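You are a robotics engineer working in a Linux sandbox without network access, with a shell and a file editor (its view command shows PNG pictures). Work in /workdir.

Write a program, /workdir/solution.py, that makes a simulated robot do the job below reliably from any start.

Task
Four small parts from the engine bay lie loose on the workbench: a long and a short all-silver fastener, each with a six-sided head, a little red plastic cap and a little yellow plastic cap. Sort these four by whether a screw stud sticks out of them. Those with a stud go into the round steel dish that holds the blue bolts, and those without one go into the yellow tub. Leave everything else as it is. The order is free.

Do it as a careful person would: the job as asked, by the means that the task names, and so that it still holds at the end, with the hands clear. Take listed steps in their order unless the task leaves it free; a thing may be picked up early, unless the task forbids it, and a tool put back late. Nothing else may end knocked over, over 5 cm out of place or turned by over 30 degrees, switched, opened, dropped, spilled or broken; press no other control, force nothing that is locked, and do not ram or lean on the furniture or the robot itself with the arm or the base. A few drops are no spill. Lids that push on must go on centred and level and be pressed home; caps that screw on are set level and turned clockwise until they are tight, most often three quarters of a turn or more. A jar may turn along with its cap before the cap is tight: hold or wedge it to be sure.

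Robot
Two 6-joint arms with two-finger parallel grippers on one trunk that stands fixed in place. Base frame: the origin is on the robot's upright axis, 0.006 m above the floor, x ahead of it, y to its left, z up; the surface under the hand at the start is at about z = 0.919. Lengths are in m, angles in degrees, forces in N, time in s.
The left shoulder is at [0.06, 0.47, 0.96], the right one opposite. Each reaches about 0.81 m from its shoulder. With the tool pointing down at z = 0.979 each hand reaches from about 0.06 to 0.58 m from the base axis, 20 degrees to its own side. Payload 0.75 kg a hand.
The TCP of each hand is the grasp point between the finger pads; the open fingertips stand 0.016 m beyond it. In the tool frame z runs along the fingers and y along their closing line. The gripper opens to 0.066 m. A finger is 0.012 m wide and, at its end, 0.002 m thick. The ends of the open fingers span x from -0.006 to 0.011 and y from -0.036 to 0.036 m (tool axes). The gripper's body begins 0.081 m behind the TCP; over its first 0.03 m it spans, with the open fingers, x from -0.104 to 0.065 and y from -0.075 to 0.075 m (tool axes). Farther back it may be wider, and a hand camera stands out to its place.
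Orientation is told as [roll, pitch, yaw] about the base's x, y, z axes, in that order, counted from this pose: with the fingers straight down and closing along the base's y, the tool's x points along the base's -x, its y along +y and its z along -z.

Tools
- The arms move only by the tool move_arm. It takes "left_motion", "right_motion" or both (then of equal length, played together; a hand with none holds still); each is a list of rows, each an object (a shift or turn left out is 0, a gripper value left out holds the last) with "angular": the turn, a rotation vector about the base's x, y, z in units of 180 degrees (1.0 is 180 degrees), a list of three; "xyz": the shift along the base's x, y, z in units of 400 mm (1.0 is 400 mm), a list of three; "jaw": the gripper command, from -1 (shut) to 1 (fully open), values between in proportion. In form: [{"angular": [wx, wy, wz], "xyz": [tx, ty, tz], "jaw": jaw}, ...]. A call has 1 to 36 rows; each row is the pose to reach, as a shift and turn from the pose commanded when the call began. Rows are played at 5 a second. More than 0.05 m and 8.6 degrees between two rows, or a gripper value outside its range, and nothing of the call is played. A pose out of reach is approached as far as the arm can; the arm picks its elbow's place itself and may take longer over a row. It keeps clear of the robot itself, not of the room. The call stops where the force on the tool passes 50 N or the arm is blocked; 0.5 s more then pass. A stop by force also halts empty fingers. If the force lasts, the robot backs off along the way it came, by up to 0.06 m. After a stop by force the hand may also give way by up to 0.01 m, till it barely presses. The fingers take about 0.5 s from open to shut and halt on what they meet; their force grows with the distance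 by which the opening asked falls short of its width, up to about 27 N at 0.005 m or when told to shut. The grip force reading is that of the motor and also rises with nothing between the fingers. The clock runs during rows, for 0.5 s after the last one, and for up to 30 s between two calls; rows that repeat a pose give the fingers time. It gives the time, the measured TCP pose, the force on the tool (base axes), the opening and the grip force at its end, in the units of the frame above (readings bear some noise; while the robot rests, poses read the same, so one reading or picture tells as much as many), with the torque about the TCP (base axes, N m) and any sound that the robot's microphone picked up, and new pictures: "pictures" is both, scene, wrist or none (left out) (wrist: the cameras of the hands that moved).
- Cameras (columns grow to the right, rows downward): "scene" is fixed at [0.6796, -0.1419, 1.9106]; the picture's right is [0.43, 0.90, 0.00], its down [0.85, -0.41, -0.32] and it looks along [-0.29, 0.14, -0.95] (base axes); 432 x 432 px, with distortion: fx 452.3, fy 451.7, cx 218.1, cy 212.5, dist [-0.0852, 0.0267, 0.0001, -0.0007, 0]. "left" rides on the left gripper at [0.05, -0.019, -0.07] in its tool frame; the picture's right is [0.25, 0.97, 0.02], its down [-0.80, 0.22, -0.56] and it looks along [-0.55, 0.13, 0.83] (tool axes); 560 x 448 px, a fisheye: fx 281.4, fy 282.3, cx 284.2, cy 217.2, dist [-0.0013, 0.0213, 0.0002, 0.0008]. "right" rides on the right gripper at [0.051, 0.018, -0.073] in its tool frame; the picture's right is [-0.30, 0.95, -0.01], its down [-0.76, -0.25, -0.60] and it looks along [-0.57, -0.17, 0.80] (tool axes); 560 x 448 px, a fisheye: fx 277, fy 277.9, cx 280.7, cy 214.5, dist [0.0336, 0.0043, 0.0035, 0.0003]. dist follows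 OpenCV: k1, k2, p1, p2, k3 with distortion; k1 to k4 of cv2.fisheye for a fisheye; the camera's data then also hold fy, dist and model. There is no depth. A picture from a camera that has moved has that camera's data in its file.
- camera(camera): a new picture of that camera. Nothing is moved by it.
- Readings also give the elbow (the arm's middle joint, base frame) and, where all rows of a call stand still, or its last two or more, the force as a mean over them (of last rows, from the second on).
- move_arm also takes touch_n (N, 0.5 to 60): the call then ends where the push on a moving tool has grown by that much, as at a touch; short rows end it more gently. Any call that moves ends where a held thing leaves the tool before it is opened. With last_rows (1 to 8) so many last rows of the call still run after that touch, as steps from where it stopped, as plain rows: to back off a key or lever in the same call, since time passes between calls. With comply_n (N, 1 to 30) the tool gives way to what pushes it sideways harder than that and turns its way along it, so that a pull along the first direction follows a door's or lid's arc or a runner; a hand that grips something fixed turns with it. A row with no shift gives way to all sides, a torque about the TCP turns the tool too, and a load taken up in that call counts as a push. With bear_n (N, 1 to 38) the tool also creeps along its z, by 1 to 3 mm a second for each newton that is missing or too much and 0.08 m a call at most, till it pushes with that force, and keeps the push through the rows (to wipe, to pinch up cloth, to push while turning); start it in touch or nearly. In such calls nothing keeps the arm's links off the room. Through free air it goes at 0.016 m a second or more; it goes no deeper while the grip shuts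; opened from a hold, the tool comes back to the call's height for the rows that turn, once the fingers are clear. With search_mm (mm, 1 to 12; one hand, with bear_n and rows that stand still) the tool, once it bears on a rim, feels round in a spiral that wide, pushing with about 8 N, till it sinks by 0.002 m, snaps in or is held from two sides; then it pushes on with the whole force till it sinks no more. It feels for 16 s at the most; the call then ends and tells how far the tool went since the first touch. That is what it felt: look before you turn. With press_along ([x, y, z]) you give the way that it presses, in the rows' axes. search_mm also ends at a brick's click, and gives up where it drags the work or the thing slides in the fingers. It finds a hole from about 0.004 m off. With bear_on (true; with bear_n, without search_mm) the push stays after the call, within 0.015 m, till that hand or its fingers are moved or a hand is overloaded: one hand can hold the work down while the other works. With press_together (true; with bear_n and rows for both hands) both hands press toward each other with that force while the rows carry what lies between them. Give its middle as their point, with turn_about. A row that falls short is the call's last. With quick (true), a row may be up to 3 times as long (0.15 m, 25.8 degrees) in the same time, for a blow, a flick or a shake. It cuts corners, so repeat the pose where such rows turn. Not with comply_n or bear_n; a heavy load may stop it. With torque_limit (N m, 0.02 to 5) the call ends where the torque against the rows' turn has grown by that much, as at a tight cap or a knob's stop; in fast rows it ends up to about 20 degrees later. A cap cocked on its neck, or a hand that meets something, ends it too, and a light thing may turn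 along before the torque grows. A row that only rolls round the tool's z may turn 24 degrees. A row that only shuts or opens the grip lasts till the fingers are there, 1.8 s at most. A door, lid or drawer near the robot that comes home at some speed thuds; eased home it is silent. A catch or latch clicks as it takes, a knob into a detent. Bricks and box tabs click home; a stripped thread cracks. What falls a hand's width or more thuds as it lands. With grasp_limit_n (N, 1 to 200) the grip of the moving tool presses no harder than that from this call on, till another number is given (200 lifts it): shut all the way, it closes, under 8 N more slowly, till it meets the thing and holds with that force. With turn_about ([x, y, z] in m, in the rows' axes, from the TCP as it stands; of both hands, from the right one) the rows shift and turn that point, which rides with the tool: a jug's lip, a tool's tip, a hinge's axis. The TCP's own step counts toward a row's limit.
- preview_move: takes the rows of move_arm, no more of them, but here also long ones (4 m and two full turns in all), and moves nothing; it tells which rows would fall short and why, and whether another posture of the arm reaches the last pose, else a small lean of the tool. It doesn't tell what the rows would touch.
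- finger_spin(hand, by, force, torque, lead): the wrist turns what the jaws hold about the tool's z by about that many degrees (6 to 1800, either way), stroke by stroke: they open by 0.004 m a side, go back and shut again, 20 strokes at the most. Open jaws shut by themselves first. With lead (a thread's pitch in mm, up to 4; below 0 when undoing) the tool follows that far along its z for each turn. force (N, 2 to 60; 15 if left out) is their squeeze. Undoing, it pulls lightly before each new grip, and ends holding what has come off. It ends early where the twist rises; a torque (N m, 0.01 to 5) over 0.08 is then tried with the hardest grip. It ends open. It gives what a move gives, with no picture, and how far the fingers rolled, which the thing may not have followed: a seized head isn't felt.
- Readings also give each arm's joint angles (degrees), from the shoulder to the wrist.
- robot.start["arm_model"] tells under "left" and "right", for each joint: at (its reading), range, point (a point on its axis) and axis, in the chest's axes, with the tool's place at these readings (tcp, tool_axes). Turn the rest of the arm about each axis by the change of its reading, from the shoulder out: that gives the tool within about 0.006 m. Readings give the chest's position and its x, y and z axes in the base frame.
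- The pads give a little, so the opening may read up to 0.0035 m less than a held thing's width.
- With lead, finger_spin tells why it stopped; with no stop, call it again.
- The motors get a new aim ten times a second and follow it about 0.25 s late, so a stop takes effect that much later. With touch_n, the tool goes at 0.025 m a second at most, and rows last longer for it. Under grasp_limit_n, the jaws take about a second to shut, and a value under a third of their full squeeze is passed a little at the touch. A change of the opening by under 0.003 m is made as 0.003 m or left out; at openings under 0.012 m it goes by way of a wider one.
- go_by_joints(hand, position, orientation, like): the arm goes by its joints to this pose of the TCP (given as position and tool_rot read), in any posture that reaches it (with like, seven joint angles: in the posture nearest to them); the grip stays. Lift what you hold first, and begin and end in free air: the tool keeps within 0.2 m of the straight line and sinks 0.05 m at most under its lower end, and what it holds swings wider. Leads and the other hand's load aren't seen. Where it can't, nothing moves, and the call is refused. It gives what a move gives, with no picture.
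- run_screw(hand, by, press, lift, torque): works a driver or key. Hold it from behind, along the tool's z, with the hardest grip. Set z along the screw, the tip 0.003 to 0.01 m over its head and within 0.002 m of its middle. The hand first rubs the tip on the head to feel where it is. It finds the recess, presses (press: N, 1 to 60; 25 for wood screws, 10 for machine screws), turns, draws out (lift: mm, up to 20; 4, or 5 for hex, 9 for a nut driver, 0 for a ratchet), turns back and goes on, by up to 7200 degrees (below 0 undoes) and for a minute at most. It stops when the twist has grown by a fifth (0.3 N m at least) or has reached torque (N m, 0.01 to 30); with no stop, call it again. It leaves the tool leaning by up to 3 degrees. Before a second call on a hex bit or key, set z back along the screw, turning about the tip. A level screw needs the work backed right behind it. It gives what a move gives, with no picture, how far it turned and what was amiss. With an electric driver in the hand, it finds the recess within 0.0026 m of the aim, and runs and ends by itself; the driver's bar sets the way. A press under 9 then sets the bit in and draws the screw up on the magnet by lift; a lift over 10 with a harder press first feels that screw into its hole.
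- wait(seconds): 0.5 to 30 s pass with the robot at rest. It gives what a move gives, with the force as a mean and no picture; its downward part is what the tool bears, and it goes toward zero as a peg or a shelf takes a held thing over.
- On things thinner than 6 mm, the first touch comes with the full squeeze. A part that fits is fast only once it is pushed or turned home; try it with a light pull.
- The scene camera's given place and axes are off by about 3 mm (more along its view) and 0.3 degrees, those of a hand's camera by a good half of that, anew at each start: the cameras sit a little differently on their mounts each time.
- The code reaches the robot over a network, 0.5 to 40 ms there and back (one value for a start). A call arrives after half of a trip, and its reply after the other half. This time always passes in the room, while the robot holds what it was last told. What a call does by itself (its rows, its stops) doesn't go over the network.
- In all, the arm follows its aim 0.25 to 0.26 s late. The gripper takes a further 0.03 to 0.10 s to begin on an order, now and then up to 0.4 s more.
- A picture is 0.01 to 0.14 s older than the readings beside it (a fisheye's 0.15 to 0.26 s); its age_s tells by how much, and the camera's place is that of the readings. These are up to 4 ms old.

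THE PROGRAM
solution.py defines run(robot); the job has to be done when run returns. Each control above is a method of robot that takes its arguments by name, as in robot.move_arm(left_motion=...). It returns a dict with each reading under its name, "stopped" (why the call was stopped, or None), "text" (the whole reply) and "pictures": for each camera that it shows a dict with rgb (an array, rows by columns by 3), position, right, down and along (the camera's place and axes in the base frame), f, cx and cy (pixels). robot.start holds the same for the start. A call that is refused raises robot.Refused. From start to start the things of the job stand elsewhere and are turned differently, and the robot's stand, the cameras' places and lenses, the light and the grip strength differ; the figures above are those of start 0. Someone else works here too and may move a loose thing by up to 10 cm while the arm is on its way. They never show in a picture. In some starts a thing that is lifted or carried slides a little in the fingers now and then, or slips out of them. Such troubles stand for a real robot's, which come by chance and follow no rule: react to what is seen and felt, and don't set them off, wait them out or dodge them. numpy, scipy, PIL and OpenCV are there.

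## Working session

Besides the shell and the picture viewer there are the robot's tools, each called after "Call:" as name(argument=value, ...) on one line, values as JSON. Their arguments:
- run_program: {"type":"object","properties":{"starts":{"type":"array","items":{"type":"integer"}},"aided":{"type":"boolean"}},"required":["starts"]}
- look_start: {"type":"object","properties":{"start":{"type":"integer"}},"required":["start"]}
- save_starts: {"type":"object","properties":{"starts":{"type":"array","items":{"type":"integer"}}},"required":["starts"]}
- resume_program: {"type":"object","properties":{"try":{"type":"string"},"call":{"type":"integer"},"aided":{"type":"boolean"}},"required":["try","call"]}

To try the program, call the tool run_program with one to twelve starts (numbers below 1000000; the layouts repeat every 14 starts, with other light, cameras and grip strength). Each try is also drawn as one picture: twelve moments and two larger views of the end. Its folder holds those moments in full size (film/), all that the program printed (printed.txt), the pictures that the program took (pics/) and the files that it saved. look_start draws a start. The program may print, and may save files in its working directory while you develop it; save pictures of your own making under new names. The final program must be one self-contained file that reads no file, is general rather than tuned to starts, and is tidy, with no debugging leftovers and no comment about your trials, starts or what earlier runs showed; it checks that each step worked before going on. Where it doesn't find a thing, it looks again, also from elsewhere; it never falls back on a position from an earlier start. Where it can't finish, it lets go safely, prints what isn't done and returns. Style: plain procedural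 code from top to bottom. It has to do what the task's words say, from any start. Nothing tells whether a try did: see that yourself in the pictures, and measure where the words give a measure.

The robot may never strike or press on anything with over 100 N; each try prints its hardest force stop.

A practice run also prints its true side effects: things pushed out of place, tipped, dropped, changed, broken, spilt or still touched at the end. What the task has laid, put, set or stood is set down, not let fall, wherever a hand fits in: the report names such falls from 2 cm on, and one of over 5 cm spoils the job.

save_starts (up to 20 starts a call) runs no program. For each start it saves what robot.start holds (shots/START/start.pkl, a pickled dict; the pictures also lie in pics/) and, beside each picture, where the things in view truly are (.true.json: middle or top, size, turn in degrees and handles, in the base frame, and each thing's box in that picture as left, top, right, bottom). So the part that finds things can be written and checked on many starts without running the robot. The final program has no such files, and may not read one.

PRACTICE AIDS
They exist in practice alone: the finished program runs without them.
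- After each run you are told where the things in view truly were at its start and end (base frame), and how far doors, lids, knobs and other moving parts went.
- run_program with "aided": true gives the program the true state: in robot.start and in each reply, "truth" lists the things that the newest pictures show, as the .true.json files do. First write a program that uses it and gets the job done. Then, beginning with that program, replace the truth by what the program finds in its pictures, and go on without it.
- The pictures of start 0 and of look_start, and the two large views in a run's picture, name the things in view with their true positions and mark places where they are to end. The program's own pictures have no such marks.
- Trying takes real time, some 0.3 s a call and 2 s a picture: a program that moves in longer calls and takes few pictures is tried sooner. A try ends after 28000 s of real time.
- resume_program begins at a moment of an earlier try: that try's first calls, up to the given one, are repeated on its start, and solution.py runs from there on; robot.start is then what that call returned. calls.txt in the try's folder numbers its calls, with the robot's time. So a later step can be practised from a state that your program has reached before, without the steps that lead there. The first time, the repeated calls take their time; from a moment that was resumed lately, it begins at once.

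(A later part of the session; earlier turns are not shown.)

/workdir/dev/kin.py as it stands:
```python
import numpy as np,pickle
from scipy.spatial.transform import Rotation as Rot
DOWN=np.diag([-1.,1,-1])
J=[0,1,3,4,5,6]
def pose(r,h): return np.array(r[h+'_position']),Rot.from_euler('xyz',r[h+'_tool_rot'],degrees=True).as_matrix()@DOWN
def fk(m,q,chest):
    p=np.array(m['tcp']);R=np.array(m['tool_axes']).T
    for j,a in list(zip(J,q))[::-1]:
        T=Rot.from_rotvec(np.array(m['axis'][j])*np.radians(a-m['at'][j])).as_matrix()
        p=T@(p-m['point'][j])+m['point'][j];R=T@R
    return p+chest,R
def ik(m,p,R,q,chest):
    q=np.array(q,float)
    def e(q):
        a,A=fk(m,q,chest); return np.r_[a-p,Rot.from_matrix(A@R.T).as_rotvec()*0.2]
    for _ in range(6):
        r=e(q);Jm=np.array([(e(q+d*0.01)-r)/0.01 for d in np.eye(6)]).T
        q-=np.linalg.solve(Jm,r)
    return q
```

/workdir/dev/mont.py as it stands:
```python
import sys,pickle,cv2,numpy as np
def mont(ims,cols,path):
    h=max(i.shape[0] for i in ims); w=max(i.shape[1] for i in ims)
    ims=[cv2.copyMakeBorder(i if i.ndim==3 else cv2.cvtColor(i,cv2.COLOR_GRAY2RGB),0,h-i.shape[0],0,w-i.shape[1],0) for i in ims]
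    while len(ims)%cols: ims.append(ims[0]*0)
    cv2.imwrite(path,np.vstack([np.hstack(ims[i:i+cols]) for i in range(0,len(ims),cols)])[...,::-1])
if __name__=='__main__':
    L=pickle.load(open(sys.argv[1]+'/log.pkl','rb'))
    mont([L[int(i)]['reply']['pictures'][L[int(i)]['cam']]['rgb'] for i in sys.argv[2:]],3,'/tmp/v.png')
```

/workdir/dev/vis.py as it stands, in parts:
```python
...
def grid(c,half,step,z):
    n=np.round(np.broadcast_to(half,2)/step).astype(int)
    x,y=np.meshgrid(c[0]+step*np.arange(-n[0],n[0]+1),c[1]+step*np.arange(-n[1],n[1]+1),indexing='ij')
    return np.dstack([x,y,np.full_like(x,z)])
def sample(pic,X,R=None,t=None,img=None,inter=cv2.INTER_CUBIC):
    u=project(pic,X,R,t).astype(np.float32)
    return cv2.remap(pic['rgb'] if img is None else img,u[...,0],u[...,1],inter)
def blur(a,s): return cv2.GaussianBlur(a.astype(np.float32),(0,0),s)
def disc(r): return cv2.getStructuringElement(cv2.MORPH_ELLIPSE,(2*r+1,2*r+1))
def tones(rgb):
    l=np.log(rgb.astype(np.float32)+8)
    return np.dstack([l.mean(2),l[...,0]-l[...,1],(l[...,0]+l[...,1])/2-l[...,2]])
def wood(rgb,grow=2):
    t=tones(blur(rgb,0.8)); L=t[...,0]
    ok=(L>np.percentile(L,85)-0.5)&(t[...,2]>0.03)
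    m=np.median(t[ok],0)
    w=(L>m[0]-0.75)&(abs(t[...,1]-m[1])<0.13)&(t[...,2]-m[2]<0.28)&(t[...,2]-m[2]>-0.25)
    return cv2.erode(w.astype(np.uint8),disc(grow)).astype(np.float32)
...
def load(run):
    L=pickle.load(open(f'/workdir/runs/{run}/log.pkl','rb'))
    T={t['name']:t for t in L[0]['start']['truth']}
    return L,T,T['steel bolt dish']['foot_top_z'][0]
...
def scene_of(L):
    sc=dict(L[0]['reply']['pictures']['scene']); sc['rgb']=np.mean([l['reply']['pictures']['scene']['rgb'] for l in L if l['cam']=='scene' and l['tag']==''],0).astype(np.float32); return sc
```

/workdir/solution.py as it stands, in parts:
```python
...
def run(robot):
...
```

View /tmp/v.png

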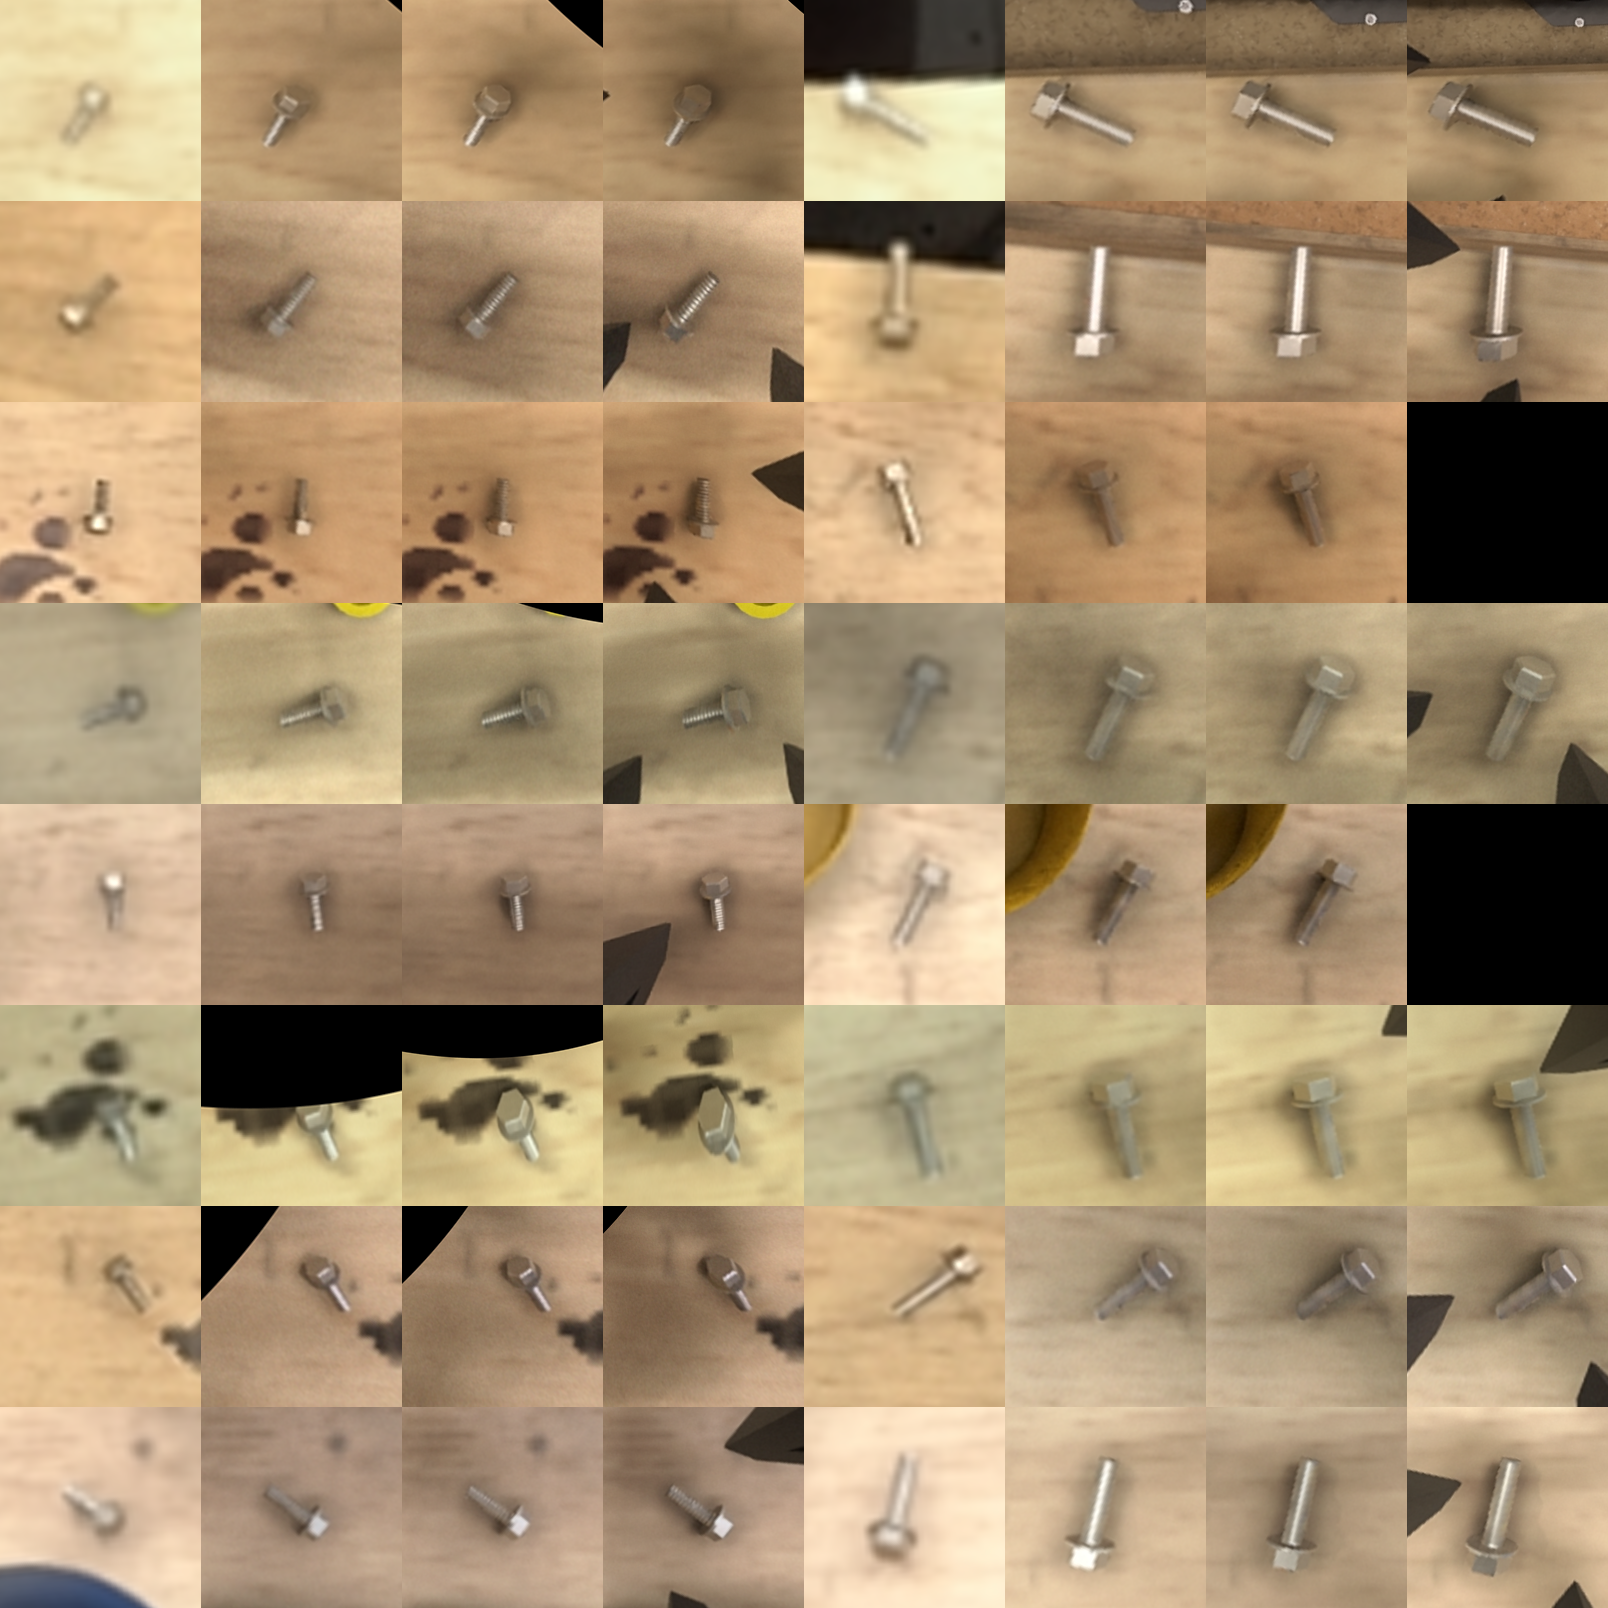

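```bash
cd /workdir; cat > /tmp/b.py <<'E'
import sys; sys.path.insert(0,'dev')
from vis import *
ims=[]
def gridit(im,step):
    im=im.copy(); im[::step,::3]=[255,0,0]; im[::3,::step]=[255,0,0]; return im
for i,h in((2,'left'),(14,'left'),(7,'right'),(10,'right')):
    d=pickle.load(open(f'shots/{i}/start.pkl','rb')); pic=d['pictures'][h]; p,R=pose(d,h)
    a,b=np.meshgrid(np.arange(-200,200)/5000,np.arange(-250,150)/5000)
    X=p+a[...,None]*R[:,0]+b[...,None]*R[:,2]+R[:,1]*(0.033 if h=='left' else -0.033)
    ims.append(gridit((255*(sample(pic,X)/255)**0.5).astype(np.uint8),50))
for run,n,j in(('004_start14','long flange bolt',1),('004_start4','long flange bolt',1),('004_start4','flange bolt',2),('004_start14','flange bolt',2)):
    L,T,H=load(run); loc=pickle.load(open(f'runs/{run}/loc.pkl','rb'))
    k=[k for k,l in enumerate(L) if l['tag']==n][j]; c=np.array(T[n]['centre']); 
    X=(grid((0,0),0.025,0.000125,0)@Rot.from_euler('z',T[n]['yaw'],degrees=True).as_matrix().T)+c
    ims.append(gridit(sample(L[k]['reply']['pictures'][L[k]['cam']],X,*loc[k][:2]),40))
for run,n,j,half in(('004_start14','red blanking cap',1,0.025),('004_start14','yellow blanking cap',1,0.025),('004_start2','steel bolt dish',0,0.1),('004_start2','yellow bolt tub',0,0.1)):
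    L,T,H=load(run); loc=pickle.load(open(f'runs/{run}/loc.pkl','rb'))
    k=[k for k,l in enumerate(L) if l['tag']==n][j]; c=np.array(T[n]['centre']); print(T[n],(loc[k][1]-c)*1000)
    X=grid(c,half,half/200,H+0.002)
    ims.append(gridit(sample(L[k]['reply']['pictures'][L[k]['cam']],X,*loc[k][:2]),40))
mont(ims,4,'/tmp/v.png')
E
python3 /tmp/b.py
```

```text
{'name': 'red blanking cap', 'centre': [0.508, -0.072, 0.927], 'size': [0.028, 0.027, 0.017], 'yaw': 155.0, 'tilt': 0, 'foot_top_z': [0.919, 0.936]} [-53.5 -41.4 109.3]
{'name': 'yellow blanking cap', 'centre': [0.401, 0.107, 0.926], 'size': [0.026, 0.025, 0.015], 'yaw': 99.0, 'tilt': 0, 'foot_top_z': [0.919, 0.934]} [-35.0  39.8 134.1]
{'name': 'steel bolt dish', 'centre': [0.334, 0.314, 0.927], 'size': [0.134, 0.13, 0.037], 'yaw': 99.0, 'tilt': 0, 'foot_top_z': [0.908, 0.945]} [-57.1  33.9 196.8]
{'name': 'yellow bolt tub', 'centre': [0.469, -0.264, 0.939], 'size': [0.091, 0.089, 0.062], 'yaw': 85.0, 'tilt': 0, 'foot_top_z': [0.908, 0.97]} [-55.7  -5.2 179.2]
```

View /tmp/v.png

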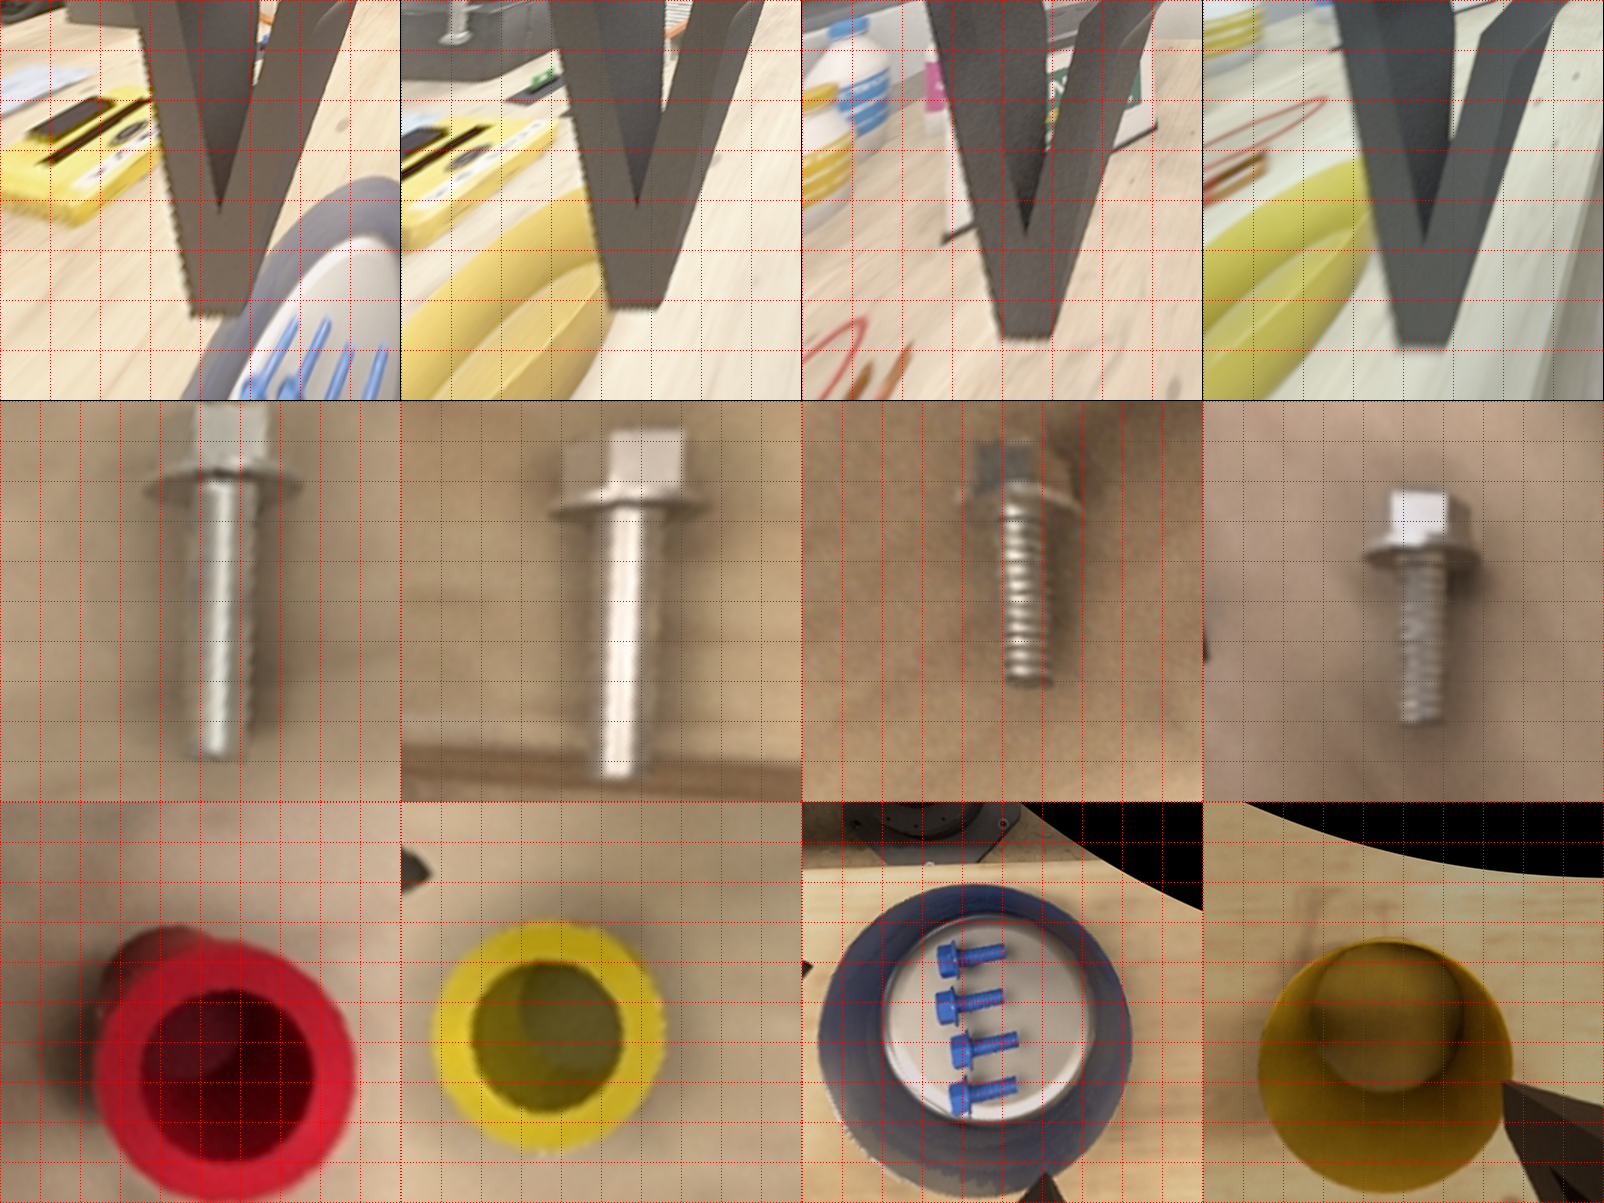

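```bash
cd /workdir; cat > dev/bolt.py <<'E'
from vis import *
FINE=0.0005
BOLTS={'long':(0.040,0.0096),'short':(0.025,0.0072)}
def bolt_rings(kind,scale,yaw):
    length,r=np.array(BOLTS[kind])*scale
    shank=length-r; slope=np.arctan(0.56*r/shank)
    a=np.array([np.cos(yaw)*np.cos(slope),np.sin(yaw)*np.cos(slope),-np.sin(slope)]); b=np.array([-np.sin(yaw),np.cos(yaw),0]); c=np.cross(a,b)
    ph=np.linspace(0,2*np.pi,20,endpoint=False)[:,None]; ring=np.cos(ph)*b+np.sin(ph)*c
    return [np.vstack([s*a+k*r*ring for s in(s0,s1)])+[0,0,r*np.cos(slope)] for s0,s1,k in((0,shank,0.43),(-0.13*r,0,1),(-r,-0.13*r,0.77))],a
def edge_field(L,g0):
    gx,gy=np.gradient(blur(L,1.0)); e=gx*gx+gy*gy+g0*g0
    return np.dstack([(gx*gx+gy*gy)/e,(gx*gx-gy*gy)/e,2*gx*gy/e]).astype(np.float32)
PAR=dict(g=3.0,alpha=0.5,sm=1.0,c0=0.1,ring=7,chroma=0.0)
def template(kind,scale,yaw,v,n=56):
    parts,a=bolt_rings(kind,scale,yaw); mid=np.r_[a[:2]*(BOLTS[kind][0]/2-BOLTS[kind][1])*scale,0.005]
    im=np.zeros((2*n+1,2*n+1),np.uint8); order=[(0,250),(1,130),(2,250)]
    for i,tone in (order if a@v>0 else order[::-1]):
        P=parts[i]-mid; u=(P[:,:2]-P[:,2:]*v[:2]/v[2])/FINE+n
        cv2.fillConvexPoly(im,cv2.convexHull(np.round(u[:,::-1]*16).astype(np.int32)),tone,cv2.LINE_AA,4)
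    T=edge_field(im,20); S=np.minimum(im/130,1).astype(np.float32)
    sup=cv2.dilate(S,disc(PAR['ring']))
    S=cv2.dilate(S,disc(1))
    T[...,0]=PAR['alpha']*2*(S-sup*S.sum()/sup.sum())
    return T/np.sqrt((T*T).sum()),sup
def features(pic,R,t,c,H,half):
    X=grid(c,half,FINE,H+0.005); to=tones(np.clip(sample(pic,X,R,t),0,255)); L=to[...,0]
    ok=(L>np.percentile(L,70)-0.9)
    ok=cv2.erode(ok.astype(np.uint8),disc(4))
    if ok.mean()<0.3: return None
    g=np.hypot(*np.gradient(blur(L,1.0)))
    return blur(edge_field(L,PAR['g']*np.median(g[ok>0])+0.002),PAR['sm'])*ok[...,None]
def match(F,kind,scale,yaw,v):
    T,sup=template(kind,scale,yaw,v)
    num=cv2.matchTemplate(F,T,cv2.TM_CCORR); en=cv2.matchTemplate((F*F).sum(2)+PAR['c0'],sup,cv2.TM_CCORR)
    return num/np.sqrt(en)
def fit(pic,R,t,c,H,scale,reach=24,kinds=('long','short')):
    F=features(pic,R,t,c,H,(56+reach)*FINE); v=np.r_[c[:2],H+0.005]-t; out={}
    if F is None: return {k:(0,c[:2],0) for k in kinds}
    for kind in kinds:
        def ev(yaw):
            s=match(F,kind,scale,yaw,v); i=np.unravel_index(s.argmax(),s.shape); return s[i],c[:2]+(np.array(i)-reach)*FINE,yaw
        b=max((ev(y) for y in np.radians(np.arange(0,360,12))),key=lambda x:x[0])
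        b=max((ev(b[2]+y) for y in np.radians([-8,-4,0,4,8])),key=lambda x:x[0])
        out[kind]=b
    return out
def spots(pic,R,t,H):
    X=grid(t,0.2,0.001,H+0.005); L=tones(np.clip(sample(pic,X,R,t),0,255))[...,0]
    w=sample(pic,X,R,t,wood(pic['rgb'],3),cv2.INTER_LINEAR)>0.99
    w=cv2.erode(w.astype(np.uint8),disc(2))*(np.linalg.norm((X-t)[...,:2],axis=2)<1.3*(t[2]-H))
    g=np.hypot(*np.gradient(blur(L,0.7)))
    e=blur(np.minimum(g/np.median(g[w>0]),8)**2*w,4)
    pk=(e==ndimage.maximum_filter(e,25))&(e>5)
    o=np.argsort(-e[pk]); return X[pk][o],e[pk][o]
E
cat > /tmp/c.py <<'E'
import sys; sys.path.insert(0,'dev')
from bolt import *
from multiprocessing import Pool
cv2.setNumThreads(1)
RUNS=('004_start2','004_start4','004_start1','004_start6','004_start7','004_start8','004_start13','004_start14')
def one(run):
    L,T,H=load(run); loc=pickle.load(open(f'runs/{run}/loc.pkl','rb')); sc=T['long flange bolt']['size'][0]/0.04; res=[]
    for k,l in enumerate(L):
        if l['cam']=='scene' or 'flange' not in l['tag'] and 'cap' not in l['tag']: continue
        pic=l['reply']['pictures'][l['cam']]; R,t,_=loc[k]
        if t[2]-H<0.14 and 'flange' not in l['tag']: continue
        P,e=spots(pic,R,t,H)
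        for rank,(c,en) in enumerate(zip(P[:10],e)):
            if any(np.linalg.norm(c[:2]-T[n]['centre'][:2])<T[n]['size'][0]/2+0.012 for n in T if 'cap' in n or 'tub' in n or 'dish' in n): continue
            o=fit(pic,R,t,c,H,sc); kind=max(o,key=lambda k:o[k][0]); s,p,yaw=o[kind]
            n=min(('flange bolt','long flange bolt'),key=lambda n:np.linalg.norm(c[:2]-T[n]['centre'][:2])); true=np.linalg.norm(c[:2]-T[n]['centre'][:2])<0.025
            im=sample(pic,grid(p,0.028,FINE,H+0.005),R,t); Tm,_=template(kind,sc,yaw,np.r_[p,H]-t); im=cv2.resize(im,None,fx=1.4,fy=1.4)
            cs,_=cv2.findContours(cv2.resize((Tm[...,0]>0).astype(np.uint8),None,fx=1.4,fy=1.4),cv2.RETR_LIST,1); cv2.drawContours(im,cs,-1,(0,255,0) if true else (255,0,0)); cv2.putText(im,'%.2f %s:%d'%(s,run[9:],k),(2,12),0,0.45,(0,0,255))
            dy=(np.degrees(yaw)-T[n]['yaw']+180)%360-180
            res.append(dict(run=run,k=k,true=true,s=s,ok=true and abs(dy)<15 and (kind=='long')==('long' in n),dy=dy,im=im,en=en,rank=rank,dp=(p-T[n]['centre'][:2])*1000))
    return res
res=sum(Pool(2).map(one,RUNS),[])
tr=sorted([r for r in res if r['true']],key=lambda r:(r['ok'],r['s'])); fa=sorted([r for r in res if not r['true']],key=lambda r:-r['s'])
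print(len(tr),sum(r['ok'] for r in tr),len(fa),'true',np.percentile([r['s']*100 for r in tr if r['ok']],[0,5,25,50,90]),'false',np.percentile([r['s']*100 for r in fa],[50,90,97,100]),'yaw sd',np.std([r['dy'] for r in tr if r['ok']]),'energy',np.percentile([r['en'] for r in tr],[0,10,50]))
mont([r['im'] for r in tr[:30]+fa[:20]],10,'/tmp/v.png')
E
time python3 /tmp/c.py
```

```text
136 70 480 true [ 17.2  19.8  24.2  27.7  33.8] false [ 21.4  30.0  36.7  40.9] yaw sd 5.110613206547604 energy [  5.6  17.2  34.2]
real	1m42.861s
user	3m4.377s
sys	0m0.910s
```

View /tmp/v.png

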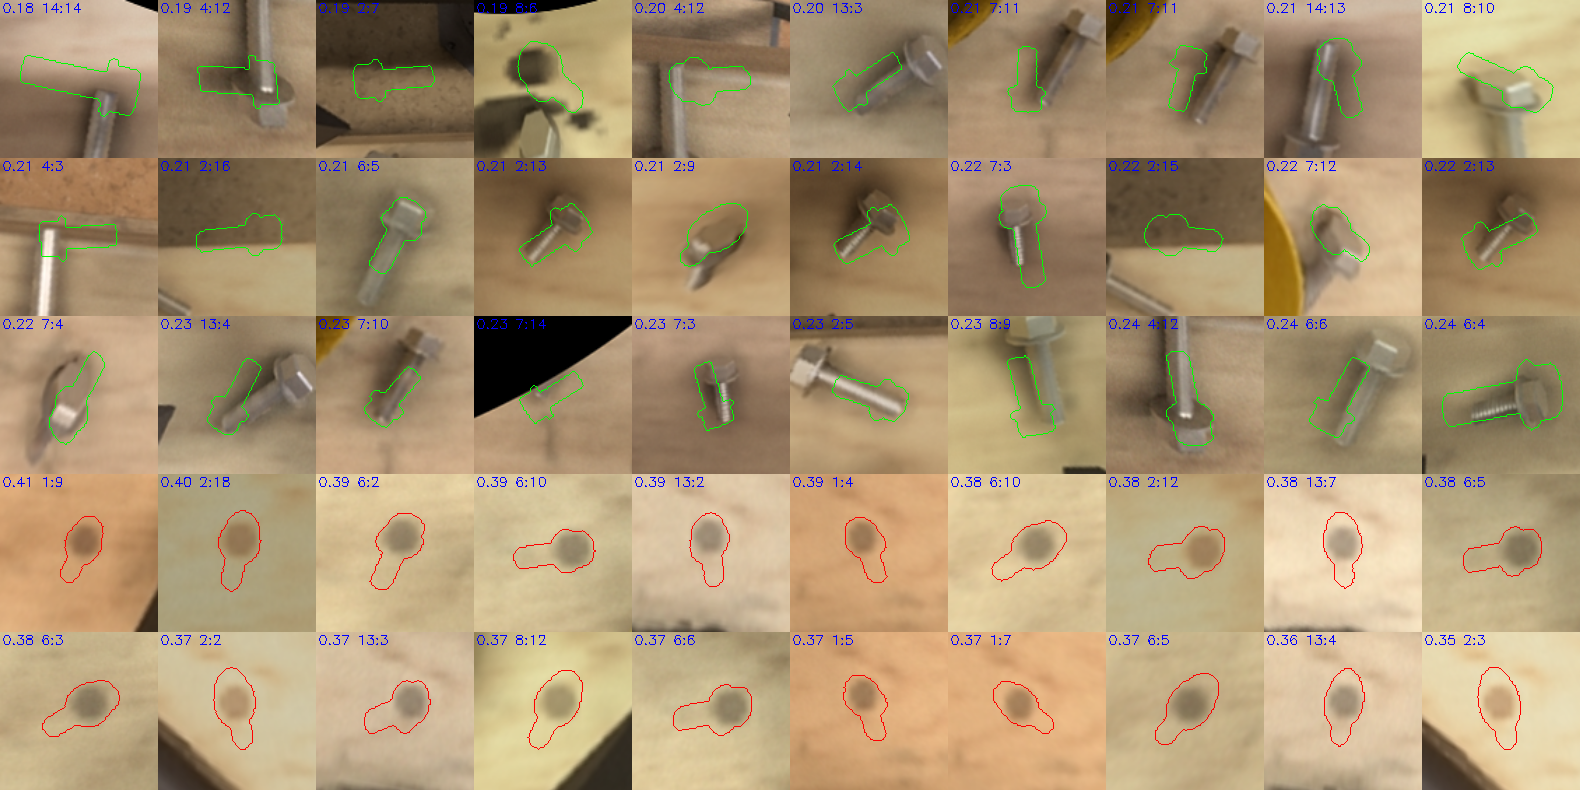

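```bash
cd /workdir; cat > /tmp/b.py <<'E'
import sys; sys.path.insert(0,'dev')
from vis import *
ims=[]
g=lambda a: np.clip(a,0,255).astype(np.uint8)
for run in ('004_start2','004_start4','004_start1','004_start6','004_start7','004_start8','004_start13','004_start14'):
    L,T,H=load(run); loc=pickle.load(open(f'runs/{run}/loc.pkl','rb')); sc=scene_of(L)
    for n in('flange bolt','long flange bolt'):
        X=grid(T[n]['centre'],0.04,0.0005,H+0.005)
        k=[k for k,l in enumerate(L) if l['tag']==n][1]
        im=sample(L[k]['reply']['pictures'][L[k]['cam']],X,*loc[k][:2]); to=tones(im)
        ch=to[...,2]+0.5*to[...,1]; ch=np.median(ch)-blur(ch,1.2)
        hp=blur(to[...,0],0.8)-blur(to[...,0],1.6)
        ts=tones(g(sample(sc,X))); cs=ts[...,2]+0.5*ts[...,1]; cs=np.median(cs)-cs
        ims+=[im,g(60+ch*1300),g(128+hp*3500),g(128+(ts[...,0]-blur(ts[...,0],10))*700),g(60+cs*1300)]
mont(ims,10,'/tmp/v.png')
E
python3 /tmp/b.py
```

```text
(no output)
```

View /tmp/v.png

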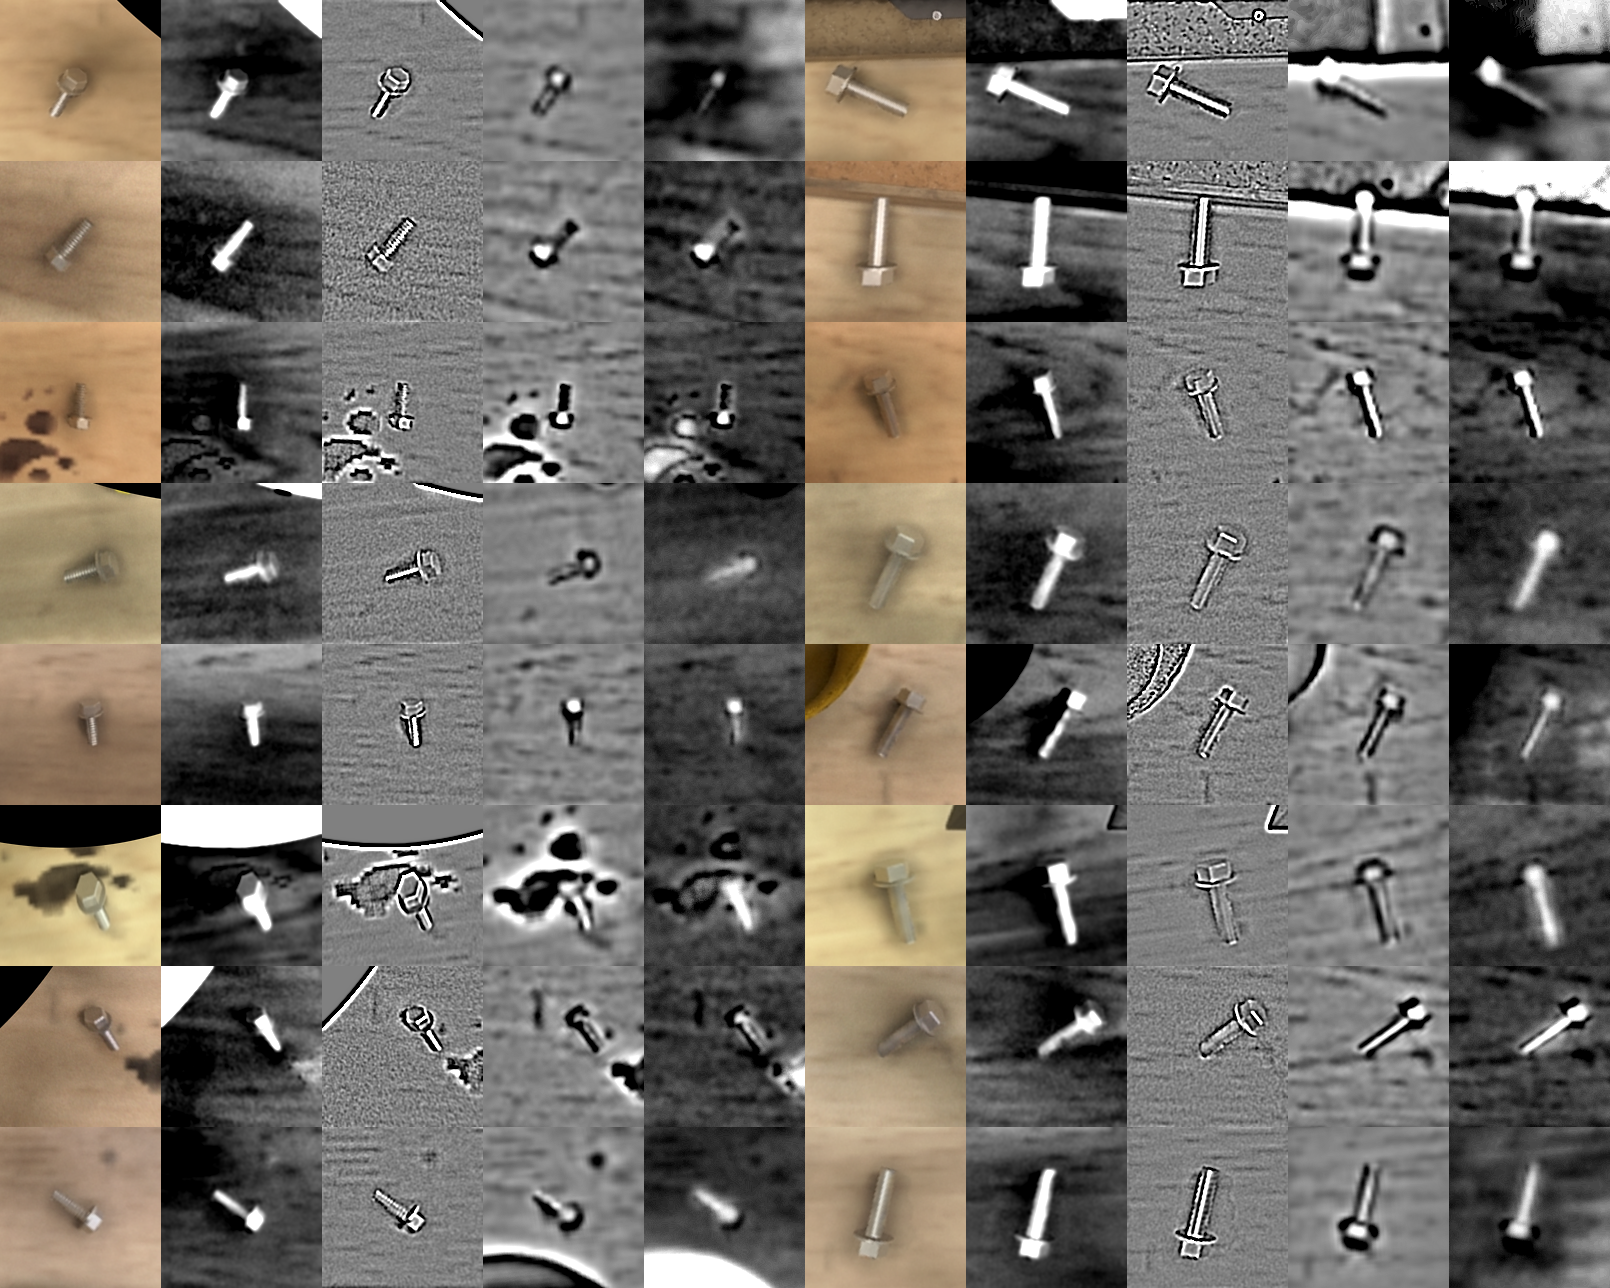

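```bash
cd /workdir; cat > dev/bolt.py <<'E'
from vis import *
FINE=0.0007; N=40
BOLTS={'long':(0.040,0.0096),'short':(0.025,0.0072)}
def bolt_rings(kind,scale,yaw,thin=1):
    length,r=np.array(BOLTS[kind])*scale
    shank=length-r; slope=np.arctan(0.56*r/shank)
    a=np.array([np.cos(yaw)*np.cos(slope),np.sin(yaw)*np.cos(slope),-np.sin(slope)]); b=np.array([-np.sin(yaw),np.cos(yaw),0]); c=np.cross(a,b)
    ph=np.linspace(0,2*np.pi,20,endpoint=False)[:,None]; ring=(np.cos(ph)*b+np.sin(ph)*c)*thin+[0,0,1-thin]
    return [np.vstack([s*a+k*r*ring for s in(s0,s1)])+[0,0,r*np.cos(slope)] for s0,s1,k in((0,shank,0.43),(-0.13*r,0,1),(-r,-0.13*r,0.77))],a
def silhouette(kind,scale,yaw,v,thin):
    parts,a=bolt_rings(kind,scale,yaw,thin); mid=np.r_[a[:2]*(BOLTS[kind][0]/2-BOLTS[kind][1])*scale,0.005]
    im=np.zeros((2*N+1,2*N+1),np.uint8)
    for P in parts:
        P=P-mid; u=(P[:,:2]-P[:,2:]*v[:2]/v[2])/FINE+N
        cv2.fillConvexPoly(im,cv2.convexHull(np.round(u[:,::-1]*16).astype(np.int32)),1,8,4)
    return im.astype(np.float32)
def tint(rgb):
    l=np.log(rgb+1.0); return l[...,0]-l[...,2]
def local_median(a,size):
    lo=np.median(a)-0.5
    return cv2.medianBlur(np.clip((a-lo)*255,0,255).astype(np.uint8),size)/np.float32(255)+lo
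def cues(pic,R,t,X):
    rgb=np.clip(sample(pic,X,R,t),0,255).astype(np.float32); L=tones(rgb)[...,0]
    ok=cv2.erode((L>np.percentile(L,75)-0.85).astype(np.uint8),disc(2))
    if ok.mean()<0.2: return None
    c=tint(blur(rgb,0.8)); c=np.where(ok,c,np.median(c[ok>0]))
    grey=np.clip(local_median(c,41)-c-0.01,0,0.2)*ok
    hp=np.abs(blur(L,0.7)-blur(L,1.3)); hp=blur(np.clip(hp/(np.median(hp[ok>0])+0.001)-1.5,0,4),1)/4*ok
    return grey.astype(np.float32),hp.astype(np.float32),ok
def match(F,S):
    sup=cv2.dilate(S,disc(7)); S=blur(S,1.0)
    return cv2.matchTemplate(F,S,cv2.TM_CCORR)/np.sqrt((S*S).sum()*(cv2.matchTemplate(F*F,sup,cv2.TM_CCORR)+0.03*S.sum()))
def fit(pic,R,t,c,H,scale,reach=16,kinds=('long','short')):
    F=cues(pic,R,t,grid(c,(N+reach)*FINE,FINE,H+0.005)); v=np.r_[c[:2],H+0.005]-t; out={}
    if F is None: return {k:(0,c[:2],0) for k in kinds}
    grey=np.minimum(F[0]/0.1,1)
    for kind in kinds:
        def ev(yaw):
            s=0.6*match(grey,silhouette(kind,scale,yaw,v,0.75))+0.4*match(F[1],silhouette(kind,scale,yaw,v,1)); i=np.unravel_index(s.argmax(),s.shape); return s[i],c[:2]+(np.array(i)-reach)*FINE,yaw
        A=[ev(y) for y in np.radians(np.arange(0,360,12))]
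        b=max(A,key=lambda x:x[0]); flip=max(a[0] for a in A if np.cos(a[2]-b[2])<0.5)
        b=max((ev(b[2]+y) for y in np.radians([-6,-3,0,3,6])),key=lambda x:x[0])
        out[kind]=b
    return out
def spots(pic,R,t,H):
    X=grid(t,0.2,FINE,H+0.005); grey,hp,ok=cues(pic,R,t,X)
    e=blur(np.minimum(grey/0.1,1),5)*(np.linalg.norm((X-t)[...,:2],axis=2)<1.3*(t[2]-H))
    pk=(e==ndimage.maximum_filter(e,55))&(e>0.12)
    o=np.argsort(-e[pk]); return X[pk][o],e[pk][o]*100
E
sed -i "s/Tm,_=template(kind,sc,yaw,np.r_\[p,H\]-t); im=cv2.resize(im,None,fx=1.4,fy=1.4)/Tm=silhouette(kind,sc,yaw,np.r_[p,H]-t,1)[...,None]; im=cv2.resize(im,None,fx=1.8,fy=1.8)/; s/None,fx=1.4,fy=1.4/None,fx=1.8,fy=1.8/; s/P\[:10\]/P[:30]/; s/tr\[:30\]/tr[:20]/" /tmp/c.py; time python3 /tmp/c.py
```

```text
108 70 830 true [ 68.8  78.6  81.7  85.0  89.9] false [ 47.2  65.1  71.1  86.0] yaw sd 2.8450099529971875 energy [ 13.1  39.7  68.2]
real	1m45.519s
user	2m59.276s
sys	0m1.103s
```

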